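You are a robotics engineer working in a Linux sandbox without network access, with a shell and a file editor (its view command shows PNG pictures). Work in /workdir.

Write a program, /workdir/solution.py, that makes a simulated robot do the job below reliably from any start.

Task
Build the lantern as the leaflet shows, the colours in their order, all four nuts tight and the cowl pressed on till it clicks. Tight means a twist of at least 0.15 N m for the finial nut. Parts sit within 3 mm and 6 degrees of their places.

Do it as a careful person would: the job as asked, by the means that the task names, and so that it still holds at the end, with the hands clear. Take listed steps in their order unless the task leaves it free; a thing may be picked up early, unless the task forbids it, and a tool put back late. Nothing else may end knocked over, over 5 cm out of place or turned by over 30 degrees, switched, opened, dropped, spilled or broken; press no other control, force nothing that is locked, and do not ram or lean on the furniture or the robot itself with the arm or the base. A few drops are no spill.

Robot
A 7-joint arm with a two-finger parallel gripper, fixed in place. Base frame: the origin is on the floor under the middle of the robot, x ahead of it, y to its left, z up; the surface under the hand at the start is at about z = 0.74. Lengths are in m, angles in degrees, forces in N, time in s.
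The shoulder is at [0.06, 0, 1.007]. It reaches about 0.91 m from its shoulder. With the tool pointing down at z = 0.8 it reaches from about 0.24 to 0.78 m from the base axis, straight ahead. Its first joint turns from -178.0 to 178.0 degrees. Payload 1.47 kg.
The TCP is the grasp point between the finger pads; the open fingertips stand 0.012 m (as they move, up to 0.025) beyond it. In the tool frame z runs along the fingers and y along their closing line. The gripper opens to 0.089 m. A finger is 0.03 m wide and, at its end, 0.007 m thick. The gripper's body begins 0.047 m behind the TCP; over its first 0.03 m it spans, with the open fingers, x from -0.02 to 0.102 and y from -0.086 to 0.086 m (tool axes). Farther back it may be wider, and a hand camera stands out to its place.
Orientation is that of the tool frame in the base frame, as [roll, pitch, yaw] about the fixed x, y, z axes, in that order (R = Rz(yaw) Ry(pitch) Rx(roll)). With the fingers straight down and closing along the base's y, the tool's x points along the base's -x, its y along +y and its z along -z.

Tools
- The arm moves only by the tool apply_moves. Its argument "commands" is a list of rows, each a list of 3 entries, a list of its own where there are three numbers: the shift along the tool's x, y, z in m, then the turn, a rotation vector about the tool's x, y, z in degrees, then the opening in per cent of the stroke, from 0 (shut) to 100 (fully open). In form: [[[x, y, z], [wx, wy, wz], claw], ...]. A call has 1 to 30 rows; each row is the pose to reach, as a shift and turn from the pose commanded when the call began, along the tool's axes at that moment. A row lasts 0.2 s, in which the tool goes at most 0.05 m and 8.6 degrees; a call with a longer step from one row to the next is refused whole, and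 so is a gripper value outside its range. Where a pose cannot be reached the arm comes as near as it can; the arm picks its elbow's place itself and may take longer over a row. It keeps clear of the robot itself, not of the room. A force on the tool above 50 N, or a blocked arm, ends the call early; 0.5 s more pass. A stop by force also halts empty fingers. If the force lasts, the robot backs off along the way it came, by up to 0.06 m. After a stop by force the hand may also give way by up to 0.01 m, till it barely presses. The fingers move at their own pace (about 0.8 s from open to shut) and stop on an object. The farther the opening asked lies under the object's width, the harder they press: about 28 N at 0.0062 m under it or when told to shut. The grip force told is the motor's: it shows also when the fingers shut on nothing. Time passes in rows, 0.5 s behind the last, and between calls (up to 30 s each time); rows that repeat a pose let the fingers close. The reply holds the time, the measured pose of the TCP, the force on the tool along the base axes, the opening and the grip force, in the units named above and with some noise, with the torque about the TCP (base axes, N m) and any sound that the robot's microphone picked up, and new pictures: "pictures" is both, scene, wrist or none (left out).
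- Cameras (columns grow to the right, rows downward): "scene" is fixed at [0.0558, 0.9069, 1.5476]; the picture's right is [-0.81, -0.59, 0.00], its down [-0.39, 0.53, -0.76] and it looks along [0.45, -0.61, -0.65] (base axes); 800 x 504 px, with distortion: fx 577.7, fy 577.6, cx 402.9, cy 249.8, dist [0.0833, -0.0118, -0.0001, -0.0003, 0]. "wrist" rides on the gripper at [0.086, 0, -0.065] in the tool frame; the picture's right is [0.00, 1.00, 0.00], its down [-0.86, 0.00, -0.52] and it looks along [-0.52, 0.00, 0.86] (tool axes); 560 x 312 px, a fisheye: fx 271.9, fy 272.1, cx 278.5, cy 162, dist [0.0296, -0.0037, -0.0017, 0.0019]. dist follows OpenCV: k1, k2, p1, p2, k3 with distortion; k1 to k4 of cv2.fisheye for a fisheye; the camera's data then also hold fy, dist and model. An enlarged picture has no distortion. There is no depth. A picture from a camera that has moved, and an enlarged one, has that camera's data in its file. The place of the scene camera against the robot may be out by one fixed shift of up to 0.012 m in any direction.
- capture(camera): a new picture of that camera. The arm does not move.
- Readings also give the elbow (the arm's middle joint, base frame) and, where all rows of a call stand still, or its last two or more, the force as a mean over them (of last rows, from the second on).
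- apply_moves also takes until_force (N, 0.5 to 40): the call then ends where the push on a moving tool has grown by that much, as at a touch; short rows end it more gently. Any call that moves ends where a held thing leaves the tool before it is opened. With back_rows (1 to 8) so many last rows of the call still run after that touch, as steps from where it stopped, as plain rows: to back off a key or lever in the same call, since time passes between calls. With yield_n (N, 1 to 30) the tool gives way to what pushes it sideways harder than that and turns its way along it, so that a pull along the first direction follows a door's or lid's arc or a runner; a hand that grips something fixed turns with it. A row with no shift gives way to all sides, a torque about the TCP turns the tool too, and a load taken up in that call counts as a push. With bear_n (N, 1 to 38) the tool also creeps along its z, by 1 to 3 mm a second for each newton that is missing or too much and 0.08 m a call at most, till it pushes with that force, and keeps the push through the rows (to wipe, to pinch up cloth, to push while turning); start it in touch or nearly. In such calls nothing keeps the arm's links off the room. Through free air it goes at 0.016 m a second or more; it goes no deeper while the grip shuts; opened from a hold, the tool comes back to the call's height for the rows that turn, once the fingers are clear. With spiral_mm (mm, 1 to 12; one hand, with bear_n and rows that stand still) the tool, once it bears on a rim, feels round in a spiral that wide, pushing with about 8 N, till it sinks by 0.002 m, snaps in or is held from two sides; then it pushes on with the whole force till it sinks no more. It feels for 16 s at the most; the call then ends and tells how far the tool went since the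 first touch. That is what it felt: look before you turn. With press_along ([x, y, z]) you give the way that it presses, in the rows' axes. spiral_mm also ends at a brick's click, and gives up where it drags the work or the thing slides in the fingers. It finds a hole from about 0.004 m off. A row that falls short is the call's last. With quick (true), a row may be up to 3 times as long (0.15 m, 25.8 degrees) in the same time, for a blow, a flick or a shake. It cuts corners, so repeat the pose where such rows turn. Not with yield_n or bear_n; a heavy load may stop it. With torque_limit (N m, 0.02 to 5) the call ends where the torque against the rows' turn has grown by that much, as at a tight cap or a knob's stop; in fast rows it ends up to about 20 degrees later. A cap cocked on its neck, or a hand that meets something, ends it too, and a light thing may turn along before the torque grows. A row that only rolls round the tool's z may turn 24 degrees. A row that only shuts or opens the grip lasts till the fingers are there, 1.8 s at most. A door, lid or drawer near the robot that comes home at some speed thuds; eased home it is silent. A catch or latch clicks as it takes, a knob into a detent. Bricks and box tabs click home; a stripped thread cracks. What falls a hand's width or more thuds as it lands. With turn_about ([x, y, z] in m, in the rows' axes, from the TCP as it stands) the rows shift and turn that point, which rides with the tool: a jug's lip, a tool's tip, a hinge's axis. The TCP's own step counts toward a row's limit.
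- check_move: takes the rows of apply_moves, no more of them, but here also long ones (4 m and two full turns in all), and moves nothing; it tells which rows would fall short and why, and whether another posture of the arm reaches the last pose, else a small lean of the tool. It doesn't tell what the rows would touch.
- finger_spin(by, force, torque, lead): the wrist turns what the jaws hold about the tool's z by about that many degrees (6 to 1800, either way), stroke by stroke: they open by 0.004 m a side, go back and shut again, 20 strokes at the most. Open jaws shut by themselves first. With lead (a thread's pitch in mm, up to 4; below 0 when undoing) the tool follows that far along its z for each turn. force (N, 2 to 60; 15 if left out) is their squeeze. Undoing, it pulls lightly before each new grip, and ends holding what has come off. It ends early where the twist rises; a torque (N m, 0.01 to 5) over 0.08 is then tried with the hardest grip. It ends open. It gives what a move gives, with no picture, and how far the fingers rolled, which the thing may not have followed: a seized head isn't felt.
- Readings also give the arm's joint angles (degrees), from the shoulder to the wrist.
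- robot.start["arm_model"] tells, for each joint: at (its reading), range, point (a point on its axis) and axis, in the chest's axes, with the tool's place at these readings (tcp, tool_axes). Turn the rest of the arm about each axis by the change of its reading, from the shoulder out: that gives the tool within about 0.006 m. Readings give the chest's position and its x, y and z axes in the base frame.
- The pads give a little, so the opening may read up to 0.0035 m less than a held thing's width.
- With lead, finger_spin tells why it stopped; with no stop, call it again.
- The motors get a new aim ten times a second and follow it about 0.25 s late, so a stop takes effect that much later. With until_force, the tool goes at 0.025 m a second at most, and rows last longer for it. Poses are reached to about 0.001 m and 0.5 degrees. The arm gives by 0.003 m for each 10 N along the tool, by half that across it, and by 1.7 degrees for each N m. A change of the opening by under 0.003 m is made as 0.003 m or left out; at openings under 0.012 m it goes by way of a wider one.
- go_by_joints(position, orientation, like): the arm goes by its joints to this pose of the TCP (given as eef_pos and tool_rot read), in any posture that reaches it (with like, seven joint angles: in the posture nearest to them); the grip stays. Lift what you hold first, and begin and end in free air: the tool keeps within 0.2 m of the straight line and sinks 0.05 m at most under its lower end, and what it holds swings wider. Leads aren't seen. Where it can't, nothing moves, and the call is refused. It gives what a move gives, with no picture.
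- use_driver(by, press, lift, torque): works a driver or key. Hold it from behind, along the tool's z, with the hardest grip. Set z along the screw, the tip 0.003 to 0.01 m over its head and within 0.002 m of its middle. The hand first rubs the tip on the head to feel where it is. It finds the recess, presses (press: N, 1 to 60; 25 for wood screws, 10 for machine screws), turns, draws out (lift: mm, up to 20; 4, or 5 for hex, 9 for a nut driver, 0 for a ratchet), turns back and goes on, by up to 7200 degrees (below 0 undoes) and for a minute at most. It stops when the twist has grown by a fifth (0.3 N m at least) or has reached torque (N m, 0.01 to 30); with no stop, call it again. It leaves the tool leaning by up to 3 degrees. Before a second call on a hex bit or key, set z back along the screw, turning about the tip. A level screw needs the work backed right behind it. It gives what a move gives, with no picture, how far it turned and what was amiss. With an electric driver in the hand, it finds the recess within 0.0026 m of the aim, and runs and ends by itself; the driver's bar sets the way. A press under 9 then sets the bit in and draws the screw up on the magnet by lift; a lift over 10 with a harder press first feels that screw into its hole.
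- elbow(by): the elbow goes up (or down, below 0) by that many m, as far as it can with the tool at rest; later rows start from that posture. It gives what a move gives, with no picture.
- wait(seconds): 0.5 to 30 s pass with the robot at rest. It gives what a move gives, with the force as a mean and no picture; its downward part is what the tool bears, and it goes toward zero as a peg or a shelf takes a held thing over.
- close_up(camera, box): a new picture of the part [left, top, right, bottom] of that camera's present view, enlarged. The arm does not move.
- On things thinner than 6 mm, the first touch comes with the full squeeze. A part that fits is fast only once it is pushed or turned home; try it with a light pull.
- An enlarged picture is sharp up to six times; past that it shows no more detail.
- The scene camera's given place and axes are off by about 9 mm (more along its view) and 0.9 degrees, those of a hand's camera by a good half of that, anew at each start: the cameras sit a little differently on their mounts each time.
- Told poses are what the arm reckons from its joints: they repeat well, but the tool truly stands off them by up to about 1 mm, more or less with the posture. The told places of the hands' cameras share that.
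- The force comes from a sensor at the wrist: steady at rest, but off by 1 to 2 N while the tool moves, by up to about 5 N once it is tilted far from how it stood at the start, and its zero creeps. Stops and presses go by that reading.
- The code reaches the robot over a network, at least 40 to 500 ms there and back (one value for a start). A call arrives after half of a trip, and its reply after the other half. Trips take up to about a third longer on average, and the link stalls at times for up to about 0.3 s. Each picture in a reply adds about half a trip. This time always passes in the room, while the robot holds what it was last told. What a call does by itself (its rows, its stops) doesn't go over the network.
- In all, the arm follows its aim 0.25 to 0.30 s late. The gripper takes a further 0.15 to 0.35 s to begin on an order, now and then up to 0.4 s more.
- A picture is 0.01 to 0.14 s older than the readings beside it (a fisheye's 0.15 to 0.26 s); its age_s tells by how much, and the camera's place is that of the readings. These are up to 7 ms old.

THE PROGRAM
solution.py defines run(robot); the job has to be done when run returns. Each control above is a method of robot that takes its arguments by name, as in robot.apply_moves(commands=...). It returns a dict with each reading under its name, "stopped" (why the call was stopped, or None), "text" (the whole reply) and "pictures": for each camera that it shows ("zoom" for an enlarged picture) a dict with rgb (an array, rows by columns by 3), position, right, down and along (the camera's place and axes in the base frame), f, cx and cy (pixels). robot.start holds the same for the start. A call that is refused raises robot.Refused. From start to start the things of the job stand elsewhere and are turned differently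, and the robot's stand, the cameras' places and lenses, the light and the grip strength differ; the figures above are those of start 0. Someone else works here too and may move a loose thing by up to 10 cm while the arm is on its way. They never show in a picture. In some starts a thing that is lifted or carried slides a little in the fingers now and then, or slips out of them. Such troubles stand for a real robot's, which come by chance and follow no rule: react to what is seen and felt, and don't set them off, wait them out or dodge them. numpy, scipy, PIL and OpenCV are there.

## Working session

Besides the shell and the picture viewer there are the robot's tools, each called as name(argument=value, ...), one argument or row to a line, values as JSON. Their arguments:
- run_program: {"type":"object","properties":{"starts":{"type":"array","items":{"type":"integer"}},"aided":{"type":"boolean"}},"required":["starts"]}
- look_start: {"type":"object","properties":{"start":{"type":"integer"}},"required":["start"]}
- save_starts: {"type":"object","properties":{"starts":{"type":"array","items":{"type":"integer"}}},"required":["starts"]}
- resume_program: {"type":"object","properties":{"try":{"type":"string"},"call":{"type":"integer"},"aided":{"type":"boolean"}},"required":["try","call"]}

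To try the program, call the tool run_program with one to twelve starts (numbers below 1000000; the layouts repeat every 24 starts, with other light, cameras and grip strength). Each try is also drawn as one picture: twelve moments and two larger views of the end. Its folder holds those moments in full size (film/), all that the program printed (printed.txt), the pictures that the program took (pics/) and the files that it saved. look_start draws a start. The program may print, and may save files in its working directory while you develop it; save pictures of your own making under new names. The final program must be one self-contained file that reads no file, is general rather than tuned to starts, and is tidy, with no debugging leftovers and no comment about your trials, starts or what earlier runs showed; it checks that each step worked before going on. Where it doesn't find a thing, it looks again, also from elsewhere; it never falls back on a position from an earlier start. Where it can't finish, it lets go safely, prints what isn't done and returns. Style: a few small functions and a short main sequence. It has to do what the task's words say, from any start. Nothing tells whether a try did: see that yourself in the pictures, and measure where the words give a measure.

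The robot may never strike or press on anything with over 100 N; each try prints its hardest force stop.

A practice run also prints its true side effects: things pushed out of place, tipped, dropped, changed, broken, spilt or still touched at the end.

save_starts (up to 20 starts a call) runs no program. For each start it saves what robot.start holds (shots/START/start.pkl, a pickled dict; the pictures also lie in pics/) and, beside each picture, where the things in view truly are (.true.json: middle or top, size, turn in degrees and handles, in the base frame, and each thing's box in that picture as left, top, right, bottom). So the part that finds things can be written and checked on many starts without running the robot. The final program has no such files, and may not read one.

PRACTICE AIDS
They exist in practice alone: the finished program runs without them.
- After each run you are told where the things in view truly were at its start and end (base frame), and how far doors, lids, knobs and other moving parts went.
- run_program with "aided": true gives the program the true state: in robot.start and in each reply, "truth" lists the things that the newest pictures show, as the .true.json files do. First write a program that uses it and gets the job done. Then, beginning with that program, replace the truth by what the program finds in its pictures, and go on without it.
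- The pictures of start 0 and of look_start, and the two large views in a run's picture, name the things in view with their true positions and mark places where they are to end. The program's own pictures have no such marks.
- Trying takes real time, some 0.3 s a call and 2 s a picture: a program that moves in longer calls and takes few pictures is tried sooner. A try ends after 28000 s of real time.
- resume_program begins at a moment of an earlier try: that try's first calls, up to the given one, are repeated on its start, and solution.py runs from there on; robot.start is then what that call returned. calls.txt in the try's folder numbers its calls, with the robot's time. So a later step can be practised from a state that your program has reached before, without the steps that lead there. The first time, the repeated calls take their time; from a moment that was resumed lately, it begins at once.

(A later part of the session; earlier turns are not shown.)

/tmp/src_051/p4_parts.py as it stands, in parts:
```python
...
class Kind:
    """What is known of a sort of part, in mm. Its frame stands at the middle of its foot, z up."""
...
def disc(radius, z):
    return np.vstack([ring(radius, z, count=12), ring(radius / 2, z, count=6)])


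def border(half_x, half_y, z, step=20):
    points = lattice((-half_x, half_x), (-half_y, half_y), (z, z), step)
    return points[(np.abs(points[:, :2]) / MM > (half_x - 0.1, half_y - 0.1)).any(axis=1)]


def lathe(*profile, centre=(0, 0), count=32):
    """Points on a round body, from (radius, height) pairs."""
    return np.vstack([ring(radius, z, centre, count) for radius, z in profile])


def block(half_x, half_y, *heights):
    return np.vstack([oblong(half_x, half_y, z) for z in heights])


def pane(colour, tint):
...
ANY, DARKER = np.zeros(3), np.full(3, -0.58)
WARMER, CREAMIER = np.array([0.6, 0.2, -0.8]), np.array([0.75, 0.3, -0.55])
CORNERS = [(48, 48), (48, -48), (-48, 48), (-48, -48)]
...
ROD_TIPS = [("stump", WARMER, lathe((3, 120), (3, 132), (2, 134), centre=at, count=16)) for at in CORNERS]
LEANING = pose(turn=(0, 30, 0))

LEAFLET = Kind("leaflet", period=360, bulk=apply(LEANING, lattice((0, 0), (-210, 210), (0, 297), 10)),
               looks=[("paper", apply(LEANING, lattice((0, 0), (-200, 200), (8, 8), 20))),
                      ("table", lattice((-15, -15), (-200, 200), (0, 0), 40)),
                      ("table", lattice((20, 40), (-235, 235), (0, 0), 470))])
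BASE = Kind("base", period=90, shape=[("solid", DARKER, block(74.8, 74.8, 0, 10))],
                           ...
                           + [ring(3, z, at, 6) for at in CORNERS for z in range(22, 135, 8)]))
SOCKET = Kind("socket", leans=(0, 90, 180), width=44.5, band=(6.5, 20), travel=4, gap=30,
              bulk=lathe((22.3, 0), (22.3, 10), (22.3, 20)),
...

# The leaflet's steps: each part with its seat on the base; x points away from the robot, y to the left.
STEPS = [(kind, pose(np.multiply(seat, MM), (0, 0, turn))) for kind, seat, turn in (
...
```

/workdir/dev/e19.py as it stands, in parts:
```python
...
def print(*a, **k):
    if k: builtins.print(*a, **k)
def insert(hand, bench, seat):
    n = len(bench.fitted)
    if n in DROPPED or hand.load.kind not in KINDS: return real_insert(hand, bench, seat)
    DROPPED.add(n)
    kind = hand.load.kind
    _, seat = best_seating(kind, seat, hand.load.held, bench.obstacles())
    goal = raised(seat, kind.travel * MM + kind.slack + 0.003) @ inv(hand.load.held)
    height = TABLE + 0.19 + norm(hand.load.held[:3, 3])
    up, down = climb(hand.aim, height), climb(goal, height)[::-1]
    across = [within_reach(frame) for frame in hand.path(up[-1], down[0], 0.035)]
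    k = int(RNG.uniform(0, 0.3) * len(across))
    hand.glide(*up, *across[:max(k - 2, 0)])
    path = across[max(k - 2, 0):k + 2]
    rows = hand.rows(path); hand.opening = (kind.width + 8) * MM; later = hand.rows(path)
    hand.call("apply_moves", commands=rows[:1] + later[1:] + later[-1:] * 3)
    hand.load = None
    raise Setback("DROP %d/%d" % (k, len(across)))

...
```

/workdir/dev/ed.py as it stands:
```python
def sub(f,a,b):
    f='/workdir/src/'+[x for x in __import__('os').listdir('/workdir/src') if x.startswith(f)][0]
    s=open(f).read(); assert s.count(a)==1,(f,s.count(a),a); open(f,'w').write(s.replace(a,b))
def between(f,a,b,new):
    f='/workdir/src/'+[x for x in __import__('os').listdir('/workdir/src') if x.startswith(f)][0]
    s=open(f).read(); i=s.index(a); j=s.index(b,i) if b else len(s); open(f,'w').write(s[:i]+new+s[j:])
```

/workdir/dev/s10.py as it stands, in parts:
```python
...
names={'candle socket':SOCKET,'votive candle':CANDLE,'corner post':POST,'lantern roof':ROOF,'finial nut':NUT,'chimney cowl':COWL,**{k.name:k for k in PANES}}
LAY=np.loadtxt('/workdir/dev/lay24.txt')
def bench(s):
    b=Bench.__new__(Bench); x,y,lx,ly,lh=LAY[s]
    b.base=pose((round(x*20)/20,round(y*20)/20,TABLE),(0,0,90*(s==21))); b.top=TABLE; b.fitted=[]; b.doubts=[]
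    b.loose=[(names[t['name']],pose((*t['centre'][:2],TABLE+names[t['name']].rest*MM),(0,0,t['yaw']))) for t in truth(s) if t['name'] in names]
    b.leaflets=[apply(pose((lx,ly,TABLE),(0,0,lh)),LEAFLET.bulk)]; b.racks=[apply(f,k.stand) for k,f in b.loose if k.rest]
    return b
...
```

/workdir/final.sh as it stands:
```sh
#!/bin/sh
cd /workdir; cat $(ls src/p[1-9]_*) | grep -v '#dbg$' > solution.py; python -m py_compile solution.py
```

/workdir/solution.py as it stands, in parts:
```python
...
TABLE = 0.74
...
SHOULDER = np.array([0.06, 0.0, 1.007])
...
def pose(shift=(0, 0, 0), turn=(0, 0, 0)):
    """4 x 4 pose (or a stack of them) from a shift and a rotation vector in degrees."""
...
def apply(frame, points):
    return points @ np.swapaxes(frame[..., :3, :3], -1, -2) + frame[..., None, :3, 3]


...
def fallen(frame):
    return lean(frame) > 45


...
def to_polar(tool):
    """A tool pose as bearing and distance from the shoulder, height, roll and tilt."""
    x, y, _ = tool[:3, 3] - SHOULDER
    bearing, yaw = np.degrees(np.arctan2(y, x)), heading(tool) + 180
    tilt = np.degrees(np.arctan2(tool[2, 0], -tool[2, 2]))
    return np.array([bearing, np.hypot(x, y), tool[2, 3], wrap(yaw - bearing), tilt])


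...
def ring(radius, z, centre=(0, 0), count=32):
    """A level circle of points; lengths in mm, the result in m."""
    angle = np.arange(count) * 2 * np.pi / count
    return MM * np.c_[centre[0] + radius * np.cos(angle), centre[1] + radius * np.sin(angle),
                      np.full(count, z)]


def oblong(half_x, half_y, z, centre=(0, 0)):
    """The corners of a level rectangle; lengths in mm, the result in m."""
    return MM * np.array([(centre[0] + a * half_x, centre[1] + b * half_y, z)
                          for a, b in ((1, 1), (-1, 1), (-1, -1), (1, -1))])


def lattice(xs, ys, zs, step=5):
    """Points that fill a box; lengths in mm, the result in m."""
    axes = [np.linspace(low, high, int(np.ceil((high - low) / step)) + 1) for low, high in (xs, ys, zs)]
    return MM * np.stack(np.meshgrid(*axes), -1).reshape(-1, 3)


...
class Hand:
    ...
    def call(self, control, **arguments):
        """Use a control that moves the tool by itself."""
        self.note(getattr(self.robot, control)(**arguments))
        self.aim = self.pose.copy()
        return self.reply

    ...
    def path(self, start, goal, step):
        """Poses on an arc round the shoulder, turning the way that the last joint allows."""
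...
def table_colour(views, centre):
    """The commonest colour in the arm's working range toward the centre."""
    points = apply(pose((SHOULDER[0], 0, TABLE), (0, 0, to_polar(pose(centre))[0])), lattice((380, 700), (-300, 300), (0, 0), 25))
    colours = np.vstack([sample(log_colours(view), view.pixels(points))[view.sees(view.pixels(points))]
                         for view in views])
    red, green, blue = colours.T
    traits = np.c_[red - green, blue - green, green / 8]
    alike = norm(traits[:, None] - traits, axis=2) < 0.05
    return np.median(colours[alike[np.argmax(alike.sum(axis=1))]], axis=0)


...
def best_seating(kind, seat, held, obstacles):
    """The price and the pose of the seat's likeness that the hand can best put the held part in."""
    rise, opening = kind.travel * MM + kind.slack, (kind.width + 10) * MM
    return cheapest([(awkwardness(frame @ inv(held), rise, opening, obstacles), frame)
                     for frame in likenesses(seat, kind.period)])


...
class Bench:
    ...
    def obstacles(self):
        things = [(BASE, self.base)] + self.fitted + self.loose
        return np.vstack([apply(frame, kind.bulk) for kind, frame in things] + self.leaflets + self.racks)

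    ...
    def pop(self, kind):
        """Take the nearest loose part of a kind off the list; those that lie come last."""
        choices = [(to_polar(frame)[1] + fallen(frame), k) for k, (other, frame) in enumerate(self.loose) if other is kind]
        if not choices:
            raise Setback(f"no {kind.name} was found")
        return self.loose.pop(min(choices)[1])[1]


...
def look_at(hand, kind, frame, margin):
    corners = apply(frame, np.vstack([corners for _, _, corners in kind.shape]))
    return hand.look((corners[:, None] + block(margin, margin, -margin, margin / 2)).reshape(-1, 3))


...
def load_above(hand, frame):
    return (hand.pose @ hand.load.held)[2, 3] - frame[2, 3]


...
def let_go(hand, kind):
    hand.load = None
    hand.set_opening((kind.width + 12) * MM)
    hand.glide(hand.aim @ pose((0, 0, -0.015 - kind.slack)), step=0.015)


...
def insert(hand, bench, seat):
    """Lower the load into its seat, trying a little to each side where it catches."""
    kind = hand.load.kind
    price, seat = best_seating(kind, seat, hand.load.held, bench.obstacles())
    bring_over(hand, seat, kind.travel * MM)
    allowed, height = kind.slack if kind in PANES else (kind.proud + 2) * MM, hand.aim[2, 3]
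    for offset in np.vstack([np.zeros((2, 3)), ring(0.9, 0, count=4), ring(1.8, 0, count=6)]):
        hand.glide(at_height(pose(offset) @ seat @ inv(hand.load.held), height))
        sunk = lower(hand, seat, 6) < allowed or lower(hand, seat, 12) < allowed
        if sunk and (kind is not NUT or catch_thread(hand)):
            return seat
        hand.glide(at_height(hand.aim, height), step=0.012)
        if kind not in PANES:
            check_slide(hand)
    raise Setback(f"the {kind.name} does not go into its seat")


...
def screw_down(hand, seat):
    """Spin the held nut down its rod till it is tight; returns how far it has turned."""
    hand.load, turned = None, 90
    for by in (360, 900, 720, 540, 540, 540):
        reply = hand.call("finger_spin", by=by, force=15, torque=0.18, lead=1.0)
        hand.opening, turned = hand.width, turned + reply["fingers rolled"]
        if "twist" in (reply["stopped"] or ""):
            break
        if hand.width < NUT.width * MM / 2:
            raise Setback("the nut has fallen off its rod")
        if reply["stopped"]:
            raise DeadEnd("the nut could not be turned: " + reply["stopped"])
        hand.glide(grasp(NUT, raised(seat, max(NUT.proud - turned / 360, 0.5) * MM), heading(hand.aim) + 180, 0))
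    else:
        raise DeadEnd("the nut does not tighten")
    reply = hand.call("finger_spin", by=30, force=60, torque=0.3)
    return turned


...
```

```bash
cd /workdir && cp solution.py /tmp/before_tidy.py && python - <<'E'
import sys; sys.path.insert(0,'/workdir/dev')
from ed import sub
s=open('src/p4_parts.py').read()
a=s.index('SOCKET = Kind('); b=s.index('# The leaflet\'s steps')
new='''SOCKET = Kind("socket", width=44.5, band=(6.5, 20), travel=4, gap=30, leans=(0, 90, 180),
              looks=[("brass", ring(17, 16, count=12)), ("table", ring(33, 4, count=12))],
              bulk=lathe((22.3, 0), (22.3, 10), (22.3, 20)),
              shape=[("solid", WARMER, lathe((21.3, 0), (22.3, 1), (22.3, 19.2))), ("top", ANY, ring(21.9, 19.7)),
                     ("top", DARKER, ring(19.3, 19.7)), ("under", ANY, ring(21.5, 0.2))])
CANDLE = Kind("candle", width=37, band=(21, 43), travel=17, gap=13, leans=(0, 90),
              looks=[("wax", disc(12, 40)), ("table", ring(36, 24, count=12))],
              bulk=lathe((18.5, 0), (18.5, 15), (18.5, 30), (18.5, 45), (1, 54)),
              shape=[("solid", CREAMIER, lathe((17.1, 0), (18.5, 1.4), (18.5, 42.3), (16, 45)))])
POST = Kind("post", period=90, width=20, band=(72, 105), rest=25, lift=45, travel=120, gap=12, leans=(0, 70, 90),
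            looks=STANDING_POST + [("wood", ring(22, 0, count=12))],
            guises=[(pose(), 0, STANDING_POST)]
            + [(pose((-0.0525, 0, z), (0, 90, 0)), 180, LYING_POST) for z in (0.01, 0.035)],
            bulk=lattice((-10, 10), (-10, 10), (0, 105), 10),
            stand=np.vstack([lattice((-30, 30), (-30, 30), (0, 0), 8), lathe((3, 12), (3, 24), (3, 35), count=4)]),
            shape=[("solid", DARKER, np.vstack([oblong(9, 9, 0), block(10, 10, 1, 105)])),
                   ("top", DARKER, oblong(3.4, 3.4, 105))])
GREEN, RED = pane("green", (-0.58, 0.79, -0.21)), pane("red", (0.8, -0.53, -0.27))
YELLOW, BLUE = pane("yellow", (0.46, 0.36, -0.82)), pane("blue", (-0.47, -0.35, 0.82))
PANES = (GREEN, RED, YELLOW, BLUE)
ROOF = Kind("roof", period=90, width=32, band=(31, 52), travel=16, leans=(0, 15),
            looks=[("copper", border(62, 62, 4)), ("table", border(80, 80, 4))],
            guises=[(pose((0, 0, 0.03), (0, 4, 0)), 90,
                     [("copper", border(62, 62, 4)), ("not copper", border(80, 80, 4))])],
            bulk=np.vstack([lattice((-70, 70), (-70, 70), (6, 6), 8), lathe((28, 16), (16, 28), (16, 40), (16, 52))]
                           + [border(70, 70, z, 10) for z in range(-100, 0, 10)]),
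            shape=[("solid", WARMER, block(70, 70, 0, 5)), ("top", DARKER, ring(12.85, 52))]
            + [("top", DARKER, ring(3.8, 5, at, 16)) for at in CORNERS])
NUT = Kind("nut", width=24.6, band=(1.5, 11), travel=10, proud=6.2, leans=(0, 90, 180),
           looks=[("brass", disc(6, 12)), ("table", ring(20, 4, count=12))],
           bulk=lathe((12.3, 0), (12.3, 11), (3, 19)),
           shape=[("solid", WARMER,
                   lathe((12.3, 0), (12.3, 10.9), (9.7, 14.9), (7.9, 16.6), (5.6, 17.8), (2.9, 18.6))),
                  ("under", DARKER, ring(3.2, 0))])
COWL = Kind("cowl", width=41.6, band=(2, 15), travel=10, proud=1.5, leans=(0, 90, 144, 180),
            looks=[("copper", ring(14, 16, count=12)), ("table", ring(31, 4, count=12))],
            bulk=lathe((21, 0), (21, 14), (4, 27)),
            shape=[("solid", WARMER, lathe((20.4, 0), (20.8, 14.1))), ("top", ANY, ring(20.8, 14.1)),
                   ("top", ANY, ring(3.2, 26.9, count=16)), ("under", ANY, ring(16.2, 0))])

'''
s=s[:a]+new+s[b:]
s=s.replace('''LEANING = pose(turn=(0, 30, 0))
''','''LEANING = pose(turn=(0, 30, 0))
STANDING_POST = [("black", lattice((0, 0), (0, 0), (10, 100), 30)), ("not black", ring(24, 100, count=12))]
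LYING_POST = [("black", lattice((-4, -4), (0, 0), (6, 99), 16)), ("black", lattice((0, 0), (-6, 6), (6, 99), 16)),
              ("not black", lattice((-4, -4), (-24, 24), (5, 100), 48)),
              ("not black", lattice((-4, -4), (0, 0), (-18, 123), 141))]
''')
open('src/p4_parts.py','w').write(s)
sub('p5','''    points = apply(pose((SHOULDER[0], 0, TABLE), (0, 0, to_polar(pose(centre))[0])), lattice((380, 700), (-300, 300), (0, 0), 25))
''','''    facing = pose((SHOULDER[0], 0, TABLE), (0, 0, to_polar(pose(centre))[0]))
    points = apply(facing, lattice((380, 700), (-300, 300), (0, 0), 25))
''')
sub('p7','''        choices = [(to_polar(frame)[1] + fallen(frame), k) for k, (other, frame) in enumerate(self.loose) if other is kind]
''','''        choices = [(to_polar(frame)[1] + fallen(frame), k)
                   for k, (other, frame) in enumerate(self.loose) if other is kind]
''')
sub('p8','''    price, seat = best_seating(kind, seat, hand.load.held, bench.obstacles())
    log("  seat price %.1f" % price, to_polar(seat @ inv(hand.load.held)).round(2))  #dbg
''','''    _, seat = best_seating(kind, seat, hand.load.held, bench.obstacles())
    log("  seat price %.1f" % _, to_polar(seat @ inv(hand.load.held)).round(2))  #dbg
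''')
sub('p8','''    reply = hand.call("finger_spin", by=30, force=60, torque=0.3)
''','''    hand.call("finger_spin", by=30, force=60, torque=0.3)
    reply = hand.reply  #dbg
''')
sub('p8','''    corners = apply(frame, np.vstack([corners for _, _, corners in kind.shape]))
''','''    corners = apply(frame, kind.outline)
''')
E
./final.sh && awk 'length>120{print FILENAME":"NR": "length}' solution.py; python - <<'E'
import importlib.util, numpy as np, dataclasses, sys
def load(p,n):
    sp=importlib.util.spec_from_file_location(n,p); m=importlib.util.module_from_spec(sp); sys.modules[n]=m; sp.loader.exec_module(m); return m
a,b=load('/tmp/before_tidy.py','a'),load('/workdir/solution.py','b')
for (k,s),(k2,s2) in zip(a.STEPS,b.STEPS):
    np.set_printoptions(threshold=10**7)
    assert repr(dataclasses.astuple(k))==repr(dataclasses.astuple(k2)),k.name
    assert (s==s2).all()
print('same')
E
sed -n '/^# -* taking and fitting/,$p' solution.py
```

```text
same
# ---------------------------------------------------------------- taking and fitting parts

def travel(hand, goal):
    """Go up, across and down to the goal; where the hand has to lie flat, with the elbow raised,
    and where the robot's own stand is in the way, in another posture."""
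    height = TABLE + 0.19 + (norm(hand.load.held[:3, 3]) if hand.load else 0.03)
    up, down = climb(hand.aim, height), climb(goal, height)[::-1] + [goal]
    across = [within_reach(frame) for frame in hand.path(up[-1], down[0], 0.1)]
    try:
        if to_polar(goal)[4] < 52:
            hand.glide(*up, *across, *down[1:])
        else:
            hand.glide(*up, *across)
            hand.call("elbow", by=0.3)
            hand.glide(*down)
    except OutOfReach:
        hand.change_posture(within_reach(at_height(goal, HIGH)))
        hand.glide(*down)


def look_at(hand, kind, frame, margin):
    corners = apply(frame, kind.outline)
    return hand.look((corners[:, None] + block(margin, margin, -margin, margin / 2)).reshape(-1, 3))


def freedom(kind, frame):
    """How far a loose part's pose may be out, along and about the axes of its spot."""
    if kind.period and askew(frame):
        return np.array([9, 9, 8, 0, 8, 8] if kind is POST else [9, 9, 8, 8, 8, 20])
    turn = 45 if kind is POST else 20 if kind.period else 22 * (abs(frame[2, 2]) < 0.98)
    return np.array([9, 9, 1, 0, 0, turn])


def recognise(views, kind, guess):
    """How strongly the pictures speak for a part near the guess, their least support, and its pose."""
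    spread, spot, span = freedom(kind, guess), kind.spot(guess, TABLE), 30 if kind is ROOF else 14
    seen, support = locate(views[:1], kind.shape, guess, (span, span, 0, 0, 0, spread[5]), spread, spot)
    supports = [support] + [locate([view], kind.shape, seen, (0,) * 6, spread / 2, spot)[1] for view in views[1:]]
    if len(views) > 1:
        seen = locate(views, kind.shape, seen, (0,) * 6, spread, spot)[0]
    weight = sum(share * len(edge_points(view, kind.shape, seen)[0]) ** 0.5 for view, share in zip(views, supports))
    return weight, max(supports), seen if askew(guess) else at_height(seen, guess[2, 3])


def inspect(hand, bench, kind, frame):
    """Look at a loose part from above, and also from the side if it may have fallen over.
    Returns its pose and the first picture."""
    spot = kind.spot(frame, bench.top)
    bearing, distance = to_polar(spot)[:2]
    top = spot[:3, 3] if fallen(frame) else apply(frame, np.array([[0, 0, kind.band[0] * MM]]))[0]
    stations, guesses, views = [(bearing, np.clip((distance - 0.35) * 150, 0, 30))], [frame], []
    if kind in PANES:
        stations = [(bearing + wrap(heading(frame) + 90 - bearing, 180), 45 * (distance > 0.6))]
    elif kind in bench.upset:
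        guesses += [like @ kind.resting(angle) for angle in kind.leans
                    for like in likenesses(spot, (kind.period or 45) if angle % 180 else 360)]
    if len(guesses) > 1 or askew(frame):
        stations.append((bearing + np.copysign(80, wrap(bearing - to_polar(bench.base)[0])), -8))
    for yaw, tilt in stations:
        with suppress(OutOfReach):
            travel(hand, within_reach(viewpoint(top, max(0.22, 1.05 - top[2]), yaw, tilt)))
        views.append(look_at(hand, kind, frame, 20 + 10 * (len(stations) > 1)))
    _, support, seen = max((recognise(views, kind, guess) for guess in guesses), key=lambda fit: fit[0])
    if support < (0.45 if fallen(seen) else 0.25):
        bench.doubts.append(spot[:3, 3])
        raise Setback(f"the {kind.name} is not where it was seen")
    return seen, views[0]


def take(hand, bench, kind, frame, seat):
    """Grip a loose part and lift it free."""
    hand.straighten()
    frame, first_view = inspect(hand, bench, kind, frame)
    price, yaw, tilt, frame = best_grasp(kind, frame, seat, bench.obstacles())
    if price >= HOPELESS:
        bench.doubts.append(kind.spot(frame, bench.top)[:3, 3])
        raise Setback(f"the hand cannot get at the {kind.name}")
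    yaw -= heading(frame)
    hand.opening = (kind.width + 14) * MM
    travel(hand, grasp(kind, frame, heading(frame) + yaw, tilt) @ pose((0, 0, -0.025 - kind.slack)))
    view, spot = look_at(hand, kind, frame, 10), kind.spot(frame, bench.top)
    spread = np.minimum(freedom(kind, frame), (2, 2, 0.7, 0, 2, 2))
    seen, support = locate([view], kind.shape, frame, (0, 4, 0, 0, 0, 3) if kind in PANES else (0,) * 6, spread, spot)
    if support < 0.22:
        raise Setback(f"the {kind.name} has been moved")
    frame = at_height(locate([first_view, view], kind.shape, seen, (0,) * 6, spread, spot)[0], frame[2, 3])
    if not hand.feel(grasp(kind, frame, heading(frame) + yaw, tilt), 7):
        raise Setback(f"the fingers met something at the {kind.name}")
    hand.set_opening(0, pause=2)
    if abs(hand.width / MM - kind.width + 0.5) > 2:
        raise Setback(f"the {kind.name} was not gripped")
    held = centred(inv(hand.pose) @ frame)
    hand.load = Load(kind, held if kind is ROOF else squared(held), frame)
    hand.glide(raised(hand.aim, kind.lift * MM), step=0.012)


def centred(held):
    """The pose of a gripped part once the pads have pushed it to their middle."""
    return pose((0, -held[1, 3], 0)) @ held


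def squared(held):
    """The pose of a gripped part once the pads have laid it flat against themselves."""
    turn = Rotation.align_vectors([[0, np.sign(held[1, 1]), 0]], [held[:3, 1]])[0]
    return centred(pose(turn=turn.as_rotvec(degrees=True)) @ held)


def check_grip(hand):
    if hand.width < hand.load.kind.width * MM / 2:
        raise Setback(f"the {hand.load.kind.name} has slipped out")


def check_slide(hand):
    """See how far the part has slid down in the fingers, and allow for it."""
    load = hand.load
    kind, guess = load.kind, hand.pose @ load.held
    view, pivot = look_at(hand, kind, guess, 15), pose(hand.pose[:3, 3], (0, 0, heading(hand.pose)))
    shape = [(style, ANY, corners) for style, _, corners in kind.shape]
    turn = 8 * (kind is ROOF)
    frame, support = locate([view], shape, raised(guess, -kind.slack / 2), (0, 0, kind.slack / MM / 2 + 3, 0, 0, turn),
                            (0.7, 0.3, 5, 0.3, 0.7, turn), pivot)
    if support > 0.22:
        load.held = inv(hand.pose) @ (frame if kind is ROOF else at_height(guess, frame[2, 3]))


def bring_over(hand, frame, entry):
    """Carry the load to just above where it will first touch."""
    load = hand.load
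    travel(hand, raised(frame, entry + load.kind.slack + 0.003) @ inv(load.held))
    check_grip(hand)


def load_above(hand, frame):
    return (hand.pose @ hand.load.held)[2, 3] - frame[2, 3]


def lower(hand, frame, force):
    """Lower the load till it bears; returns how far it stays above the frame."""
    hand.feel(raised(hand.aim, -load_above(hand, frame) - hand.load.kind.slack - 0.008), force)
    check_grip(hand)
    return load_above(hand, frame)


def let_go(hand, kind):
    hand.load = None
    hand.set_opening((kind.width + 12) * MM)
    hand.glide(hand.aim @ pose((0, 0, -0.015 - kind.slack)), step=0.015)


def set_down(hand, bench, frame):
    """Put the load down, but keep the hand off the table."""
    kind = hand.load.kind
    tool = above_table(raised(frame, -0.005) @ inv(hand.load.held), kind.width * MM, bench.top)
    travel(hand, raised(tool, kind.lift * MM + kind.slack + 0.008))
    check_grip(hand)
    hand.feel(tool, 4)
    let_go(hand, kind)


def catch_thread(hand):
    """Turn the held nut while bearing on it; tells whether it then withstands a light pull."""
    turns = [hand.aim @ pose(turn=(0, 0, max(0, 15 * k))) for k in range(-5, 7)]
    hand.call("apply_moves", commands=hand.rows(turns), bear_n=5)
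    height = hand.pose[2, 3]
    hand.call("apply_moves", commands=hand.rows([raised(hand.aim, k * MM) for k in (2, 4, 6, 6)]), until_force=9)
    return hand.pose[2, 3] - height < 0.0015


def insert(hand, bench, seat):
    """Lower the load into its seat, trying a little to each side where it catches."""
    kind = hand.load.kind
    _, seat = best_seating(kind, seat, hand.load.held, bench.obstacles())
    bring_over(hand, seat, kind.travel * MM)
    allowed, height = kind.slack if kind in PANES else (kind.proud + 2) * MM, hand.aim[2, 3]
    for offset in np.vstack([np.zeros((2, 3)), ring(0.9, 0, count=4), ring(1.8, 0, count=6)]):
        hand.glide(at_height(pose(offset) @ seat @ inv(hand.load.held), height))
        sunk = lower(hand, seat, 6) < allowed or lower(hand, seat, 12) < allowed
        if sunk and (kind is not NUT or catch_thread(hand)):
            return seat
        hand.glide(at_height(hand.aim, height), step=0.012)
        if kind not in PANES:
            check_slide(hand)
    raise Setback(f"the {kind.name} does not go into its seat")


def press(hand, kind, seat, force):
    """Press on a part's top with the fingertips; returns how far it stands above its seat."""
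    top = raised(seat, kind.outline[:, 2].max() + finger_reach(kind.gap * MM) + MM)[:3, 3]
    tool = tool_pose(top, heading(hand.aim) + 180)
    hand.glide(at_height(hand.aim, max(hand.aim[2, 3], top[2] + kind.slack + 0.01)))
    hand.set_opening(kind.gap * MM)
    hand.glide(at_height(tool, hand.aim[2, 3]))
    over = hand.aim
    if not hand.feel(raised(tool, -0.005 - force * 0.0004), force, step=0.003):
        hand.call("apply_moves", commands=hand.rows([hand.aim] * 6), bear_n=4)
    above = hand.pose[2, 3] - top[2]
    hand.call("apply_moves", commands=hand.rows(hand.path(hand.aim, over, 0.02) + [over] * 2))
    return above


def screw_down(hand, seat):
    """Spin the held nut down its rod till it is tight; returns how far it has turned."""
    hand.load, turned = None, 90
    for by in (360, 900, 720, 540, 540, 540):
        reply = hand.call("finger_spin", by=by, force=15, torque=0.18, lead=1.0)
        hand.opening, turned = hand.width, turned + reply["fingers rolled"]
        if "twist" in (reply["stopped"] or ""):
            break
        if hand.width < NUT.width * MM / 2:
            raise Setback("the nut has fallen off its rod")
        if reply["stopped"]:
            raise DeadEnd("the nut could not be turned: " + reply["stopped"])
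        hand.glide(grasp(NUT, raised(seat, max(NUT.proud - turned / 360, 0.5) * MM), heading(hand.aim) + 180, 0))
    else:
        raise DeadEnd("the nut does not tighten")
    hand.call("finger_spin", by=30, force=60, torque=0.3)
    return turned


# ---------------------------------------------------------------- the job

def fetch(hand, bench, kind, seat):
    """Take a loose part in a grip that can seat it; on the way it may be righted and taken anew."""
    frame = bench.pop(kind)
    for _ in range(5):
        take(hand, bench, kind, frame, seat)
        load, obstacles = hand.load, bench.obstacles()
        crooked = askew(load.origin) or kind is NUT and abs(to_polar(hand.pose)[4]) > 2
        if kind in PANES or not crooked and best_seating(kind, seat, load.held, obstacles)[0] < 60:
            return
        price, frame = best_parking(load, bench.free_spots(), obstacles)
        frame = frame if price < HOPELESS else load.origin
        set_down(hand, bench, frame)
    raise Setback(f"the {kind.name} could not be taken in a fitting grip")


def press_home(hand, kind, seat):
    """Press on a part that was let go, and make sure that it is home; the cowl has to click."""
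    for force in (32, 38) if kind is COWL else (10, 20):
        above = press(hand, kind, seat, force)
        if above < -0.004:
            raise Setback(f"the {kind.name} is not at its seat")
        if above < 0.0025 and (kind is not COWL or "snap" in hand.heard):
            return
    raise DeadEnd(f"the {kind.name} did not go home")


def fit(hand, bench, kind, seat):
    """Take a loose part and put it home."""
    fetch(hand, bench, kind, seat)
    hand.heard = ""
    seat = insert(hand, bench, seat)
    if kind is NUT:
        home = screw_down(hand, seat) > 360 * (NUT.proud - 1)
    else:
        home = abs(load_above(hand, seat)) < 0.002 and kind is not COWL
    let_go(hand, kind)
    if not home:
        press_home(hand, kind, seat)
    bench.fitted.append((kind, seat))


def free_hand(hand, bench):
    """Put back what is held, and open the fingers."""
    load = hand.load
    if load and hand.width > load.kind.width * MM / 2:
        hand.head_for(*climb(hand.aim, TABLE + 0.25))
        hand.straighten()
        set_down(hand, bench, load.origin)
    hand.load = None
    hand.set_opening(max(hand.opening, hand.width + 0.012))


def do_step(hand, bench, kind, seat):
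    """Fit one part; after a setback, look over the table anew and try again."""
    for attempt in range(10):
        try:
            if attempt or bench.base is None:
                free_hand(hand, bench)
                bench.survey()
            return fit(hand, bench, kind, bench.base @ seat)
        except (Setback, hand.robot.Refused) as trouble:
            print(f"Setback with the {kind.name}: {trouble}")
            bench.upset.add(kind)
    raise DeadEnd(f"the {kind.name} could not be fitted")


def run(robot):
    hand = Hand(robot)
    bench = Bench(hand)
    try:
        for kind, seat in STEPS:
            do_step(hand, bench, kind, seat)
        print("The lantern is built.")
    except Exception as trouble:
        print(f"Stopped: {trouble}. Not fitted:", ", ".join(kind.name for kind, _ in STEPS[len(bench.fitted):]))
        with suppress(Setback, robot.Refused):
            free_hand(hand, bench)
    with suppress(Setback, robot.Refused):
        hand.head_for(*climb(hand.aim, HIGH))
```

```bash
cd /workdir && python - <<'E'
import sys; sys.path.insert(0,'/workdir/dev')
from ed import sub
sub('p8','their least support','their best support')
sub('p8','''def look_at(hand, kind, frame, margin):
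''','''def look_at(hand, kind, frame, margin):
    """A picture enlarged to a part, with a margin in mm."""
''')
sub('p8','''def load_above(hand, frame):
''','''def load_above(hand, frame):
    """How far the load stands above the frame."""
''')
sub('p8','''def let_go(hand, kind):
''','''def let_go(hand, kind):
    """Open the fingers and draw them back from the part."""
''')
E
./final.sh && cp solution.py /tmp/final_a.py && grep -n "#" solution.py | grep -v "^[0-9]*:    [a-z]*: " | cut -c1-150; python -c "import solution; print('ok')"
```

```text
30:# ---------------------------------------------------------------- geometry
123:# ---------------------------------------------------------------- pictures
298:# ---------------------------------------------------------------- the hand
446:# ---------------------------------------------------------------- the parts
528:# Changes of colour across an edge, from outside to inside.
589:# The leaflet's steps: each part with its seat on the base; x points away from the robot, y to the left.
599:# ---------------------------------------------------------------- finding things on the table
601:# Ranges of lightness, strength of colour and hue, all measured against the table's colour.
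734:# ---------------------------------------------------------------- choosing how to hold things
736:TILTS = (-31, 66)           # how far the tool may tilt near the table
737:HOPELESS = 100              # the price of what cannot be done
880:# ---------------------------------------------------------------- the workbench
892:        self.doubts = []            # places where a part seemed to be, but was not
893:        self.upset = set()          # the kinds of part that may have fallen over
952:# ---------------------------------------------------------------- taking and fitting parts
1174:# ---------------------------------------------------------------- the job
ok
```

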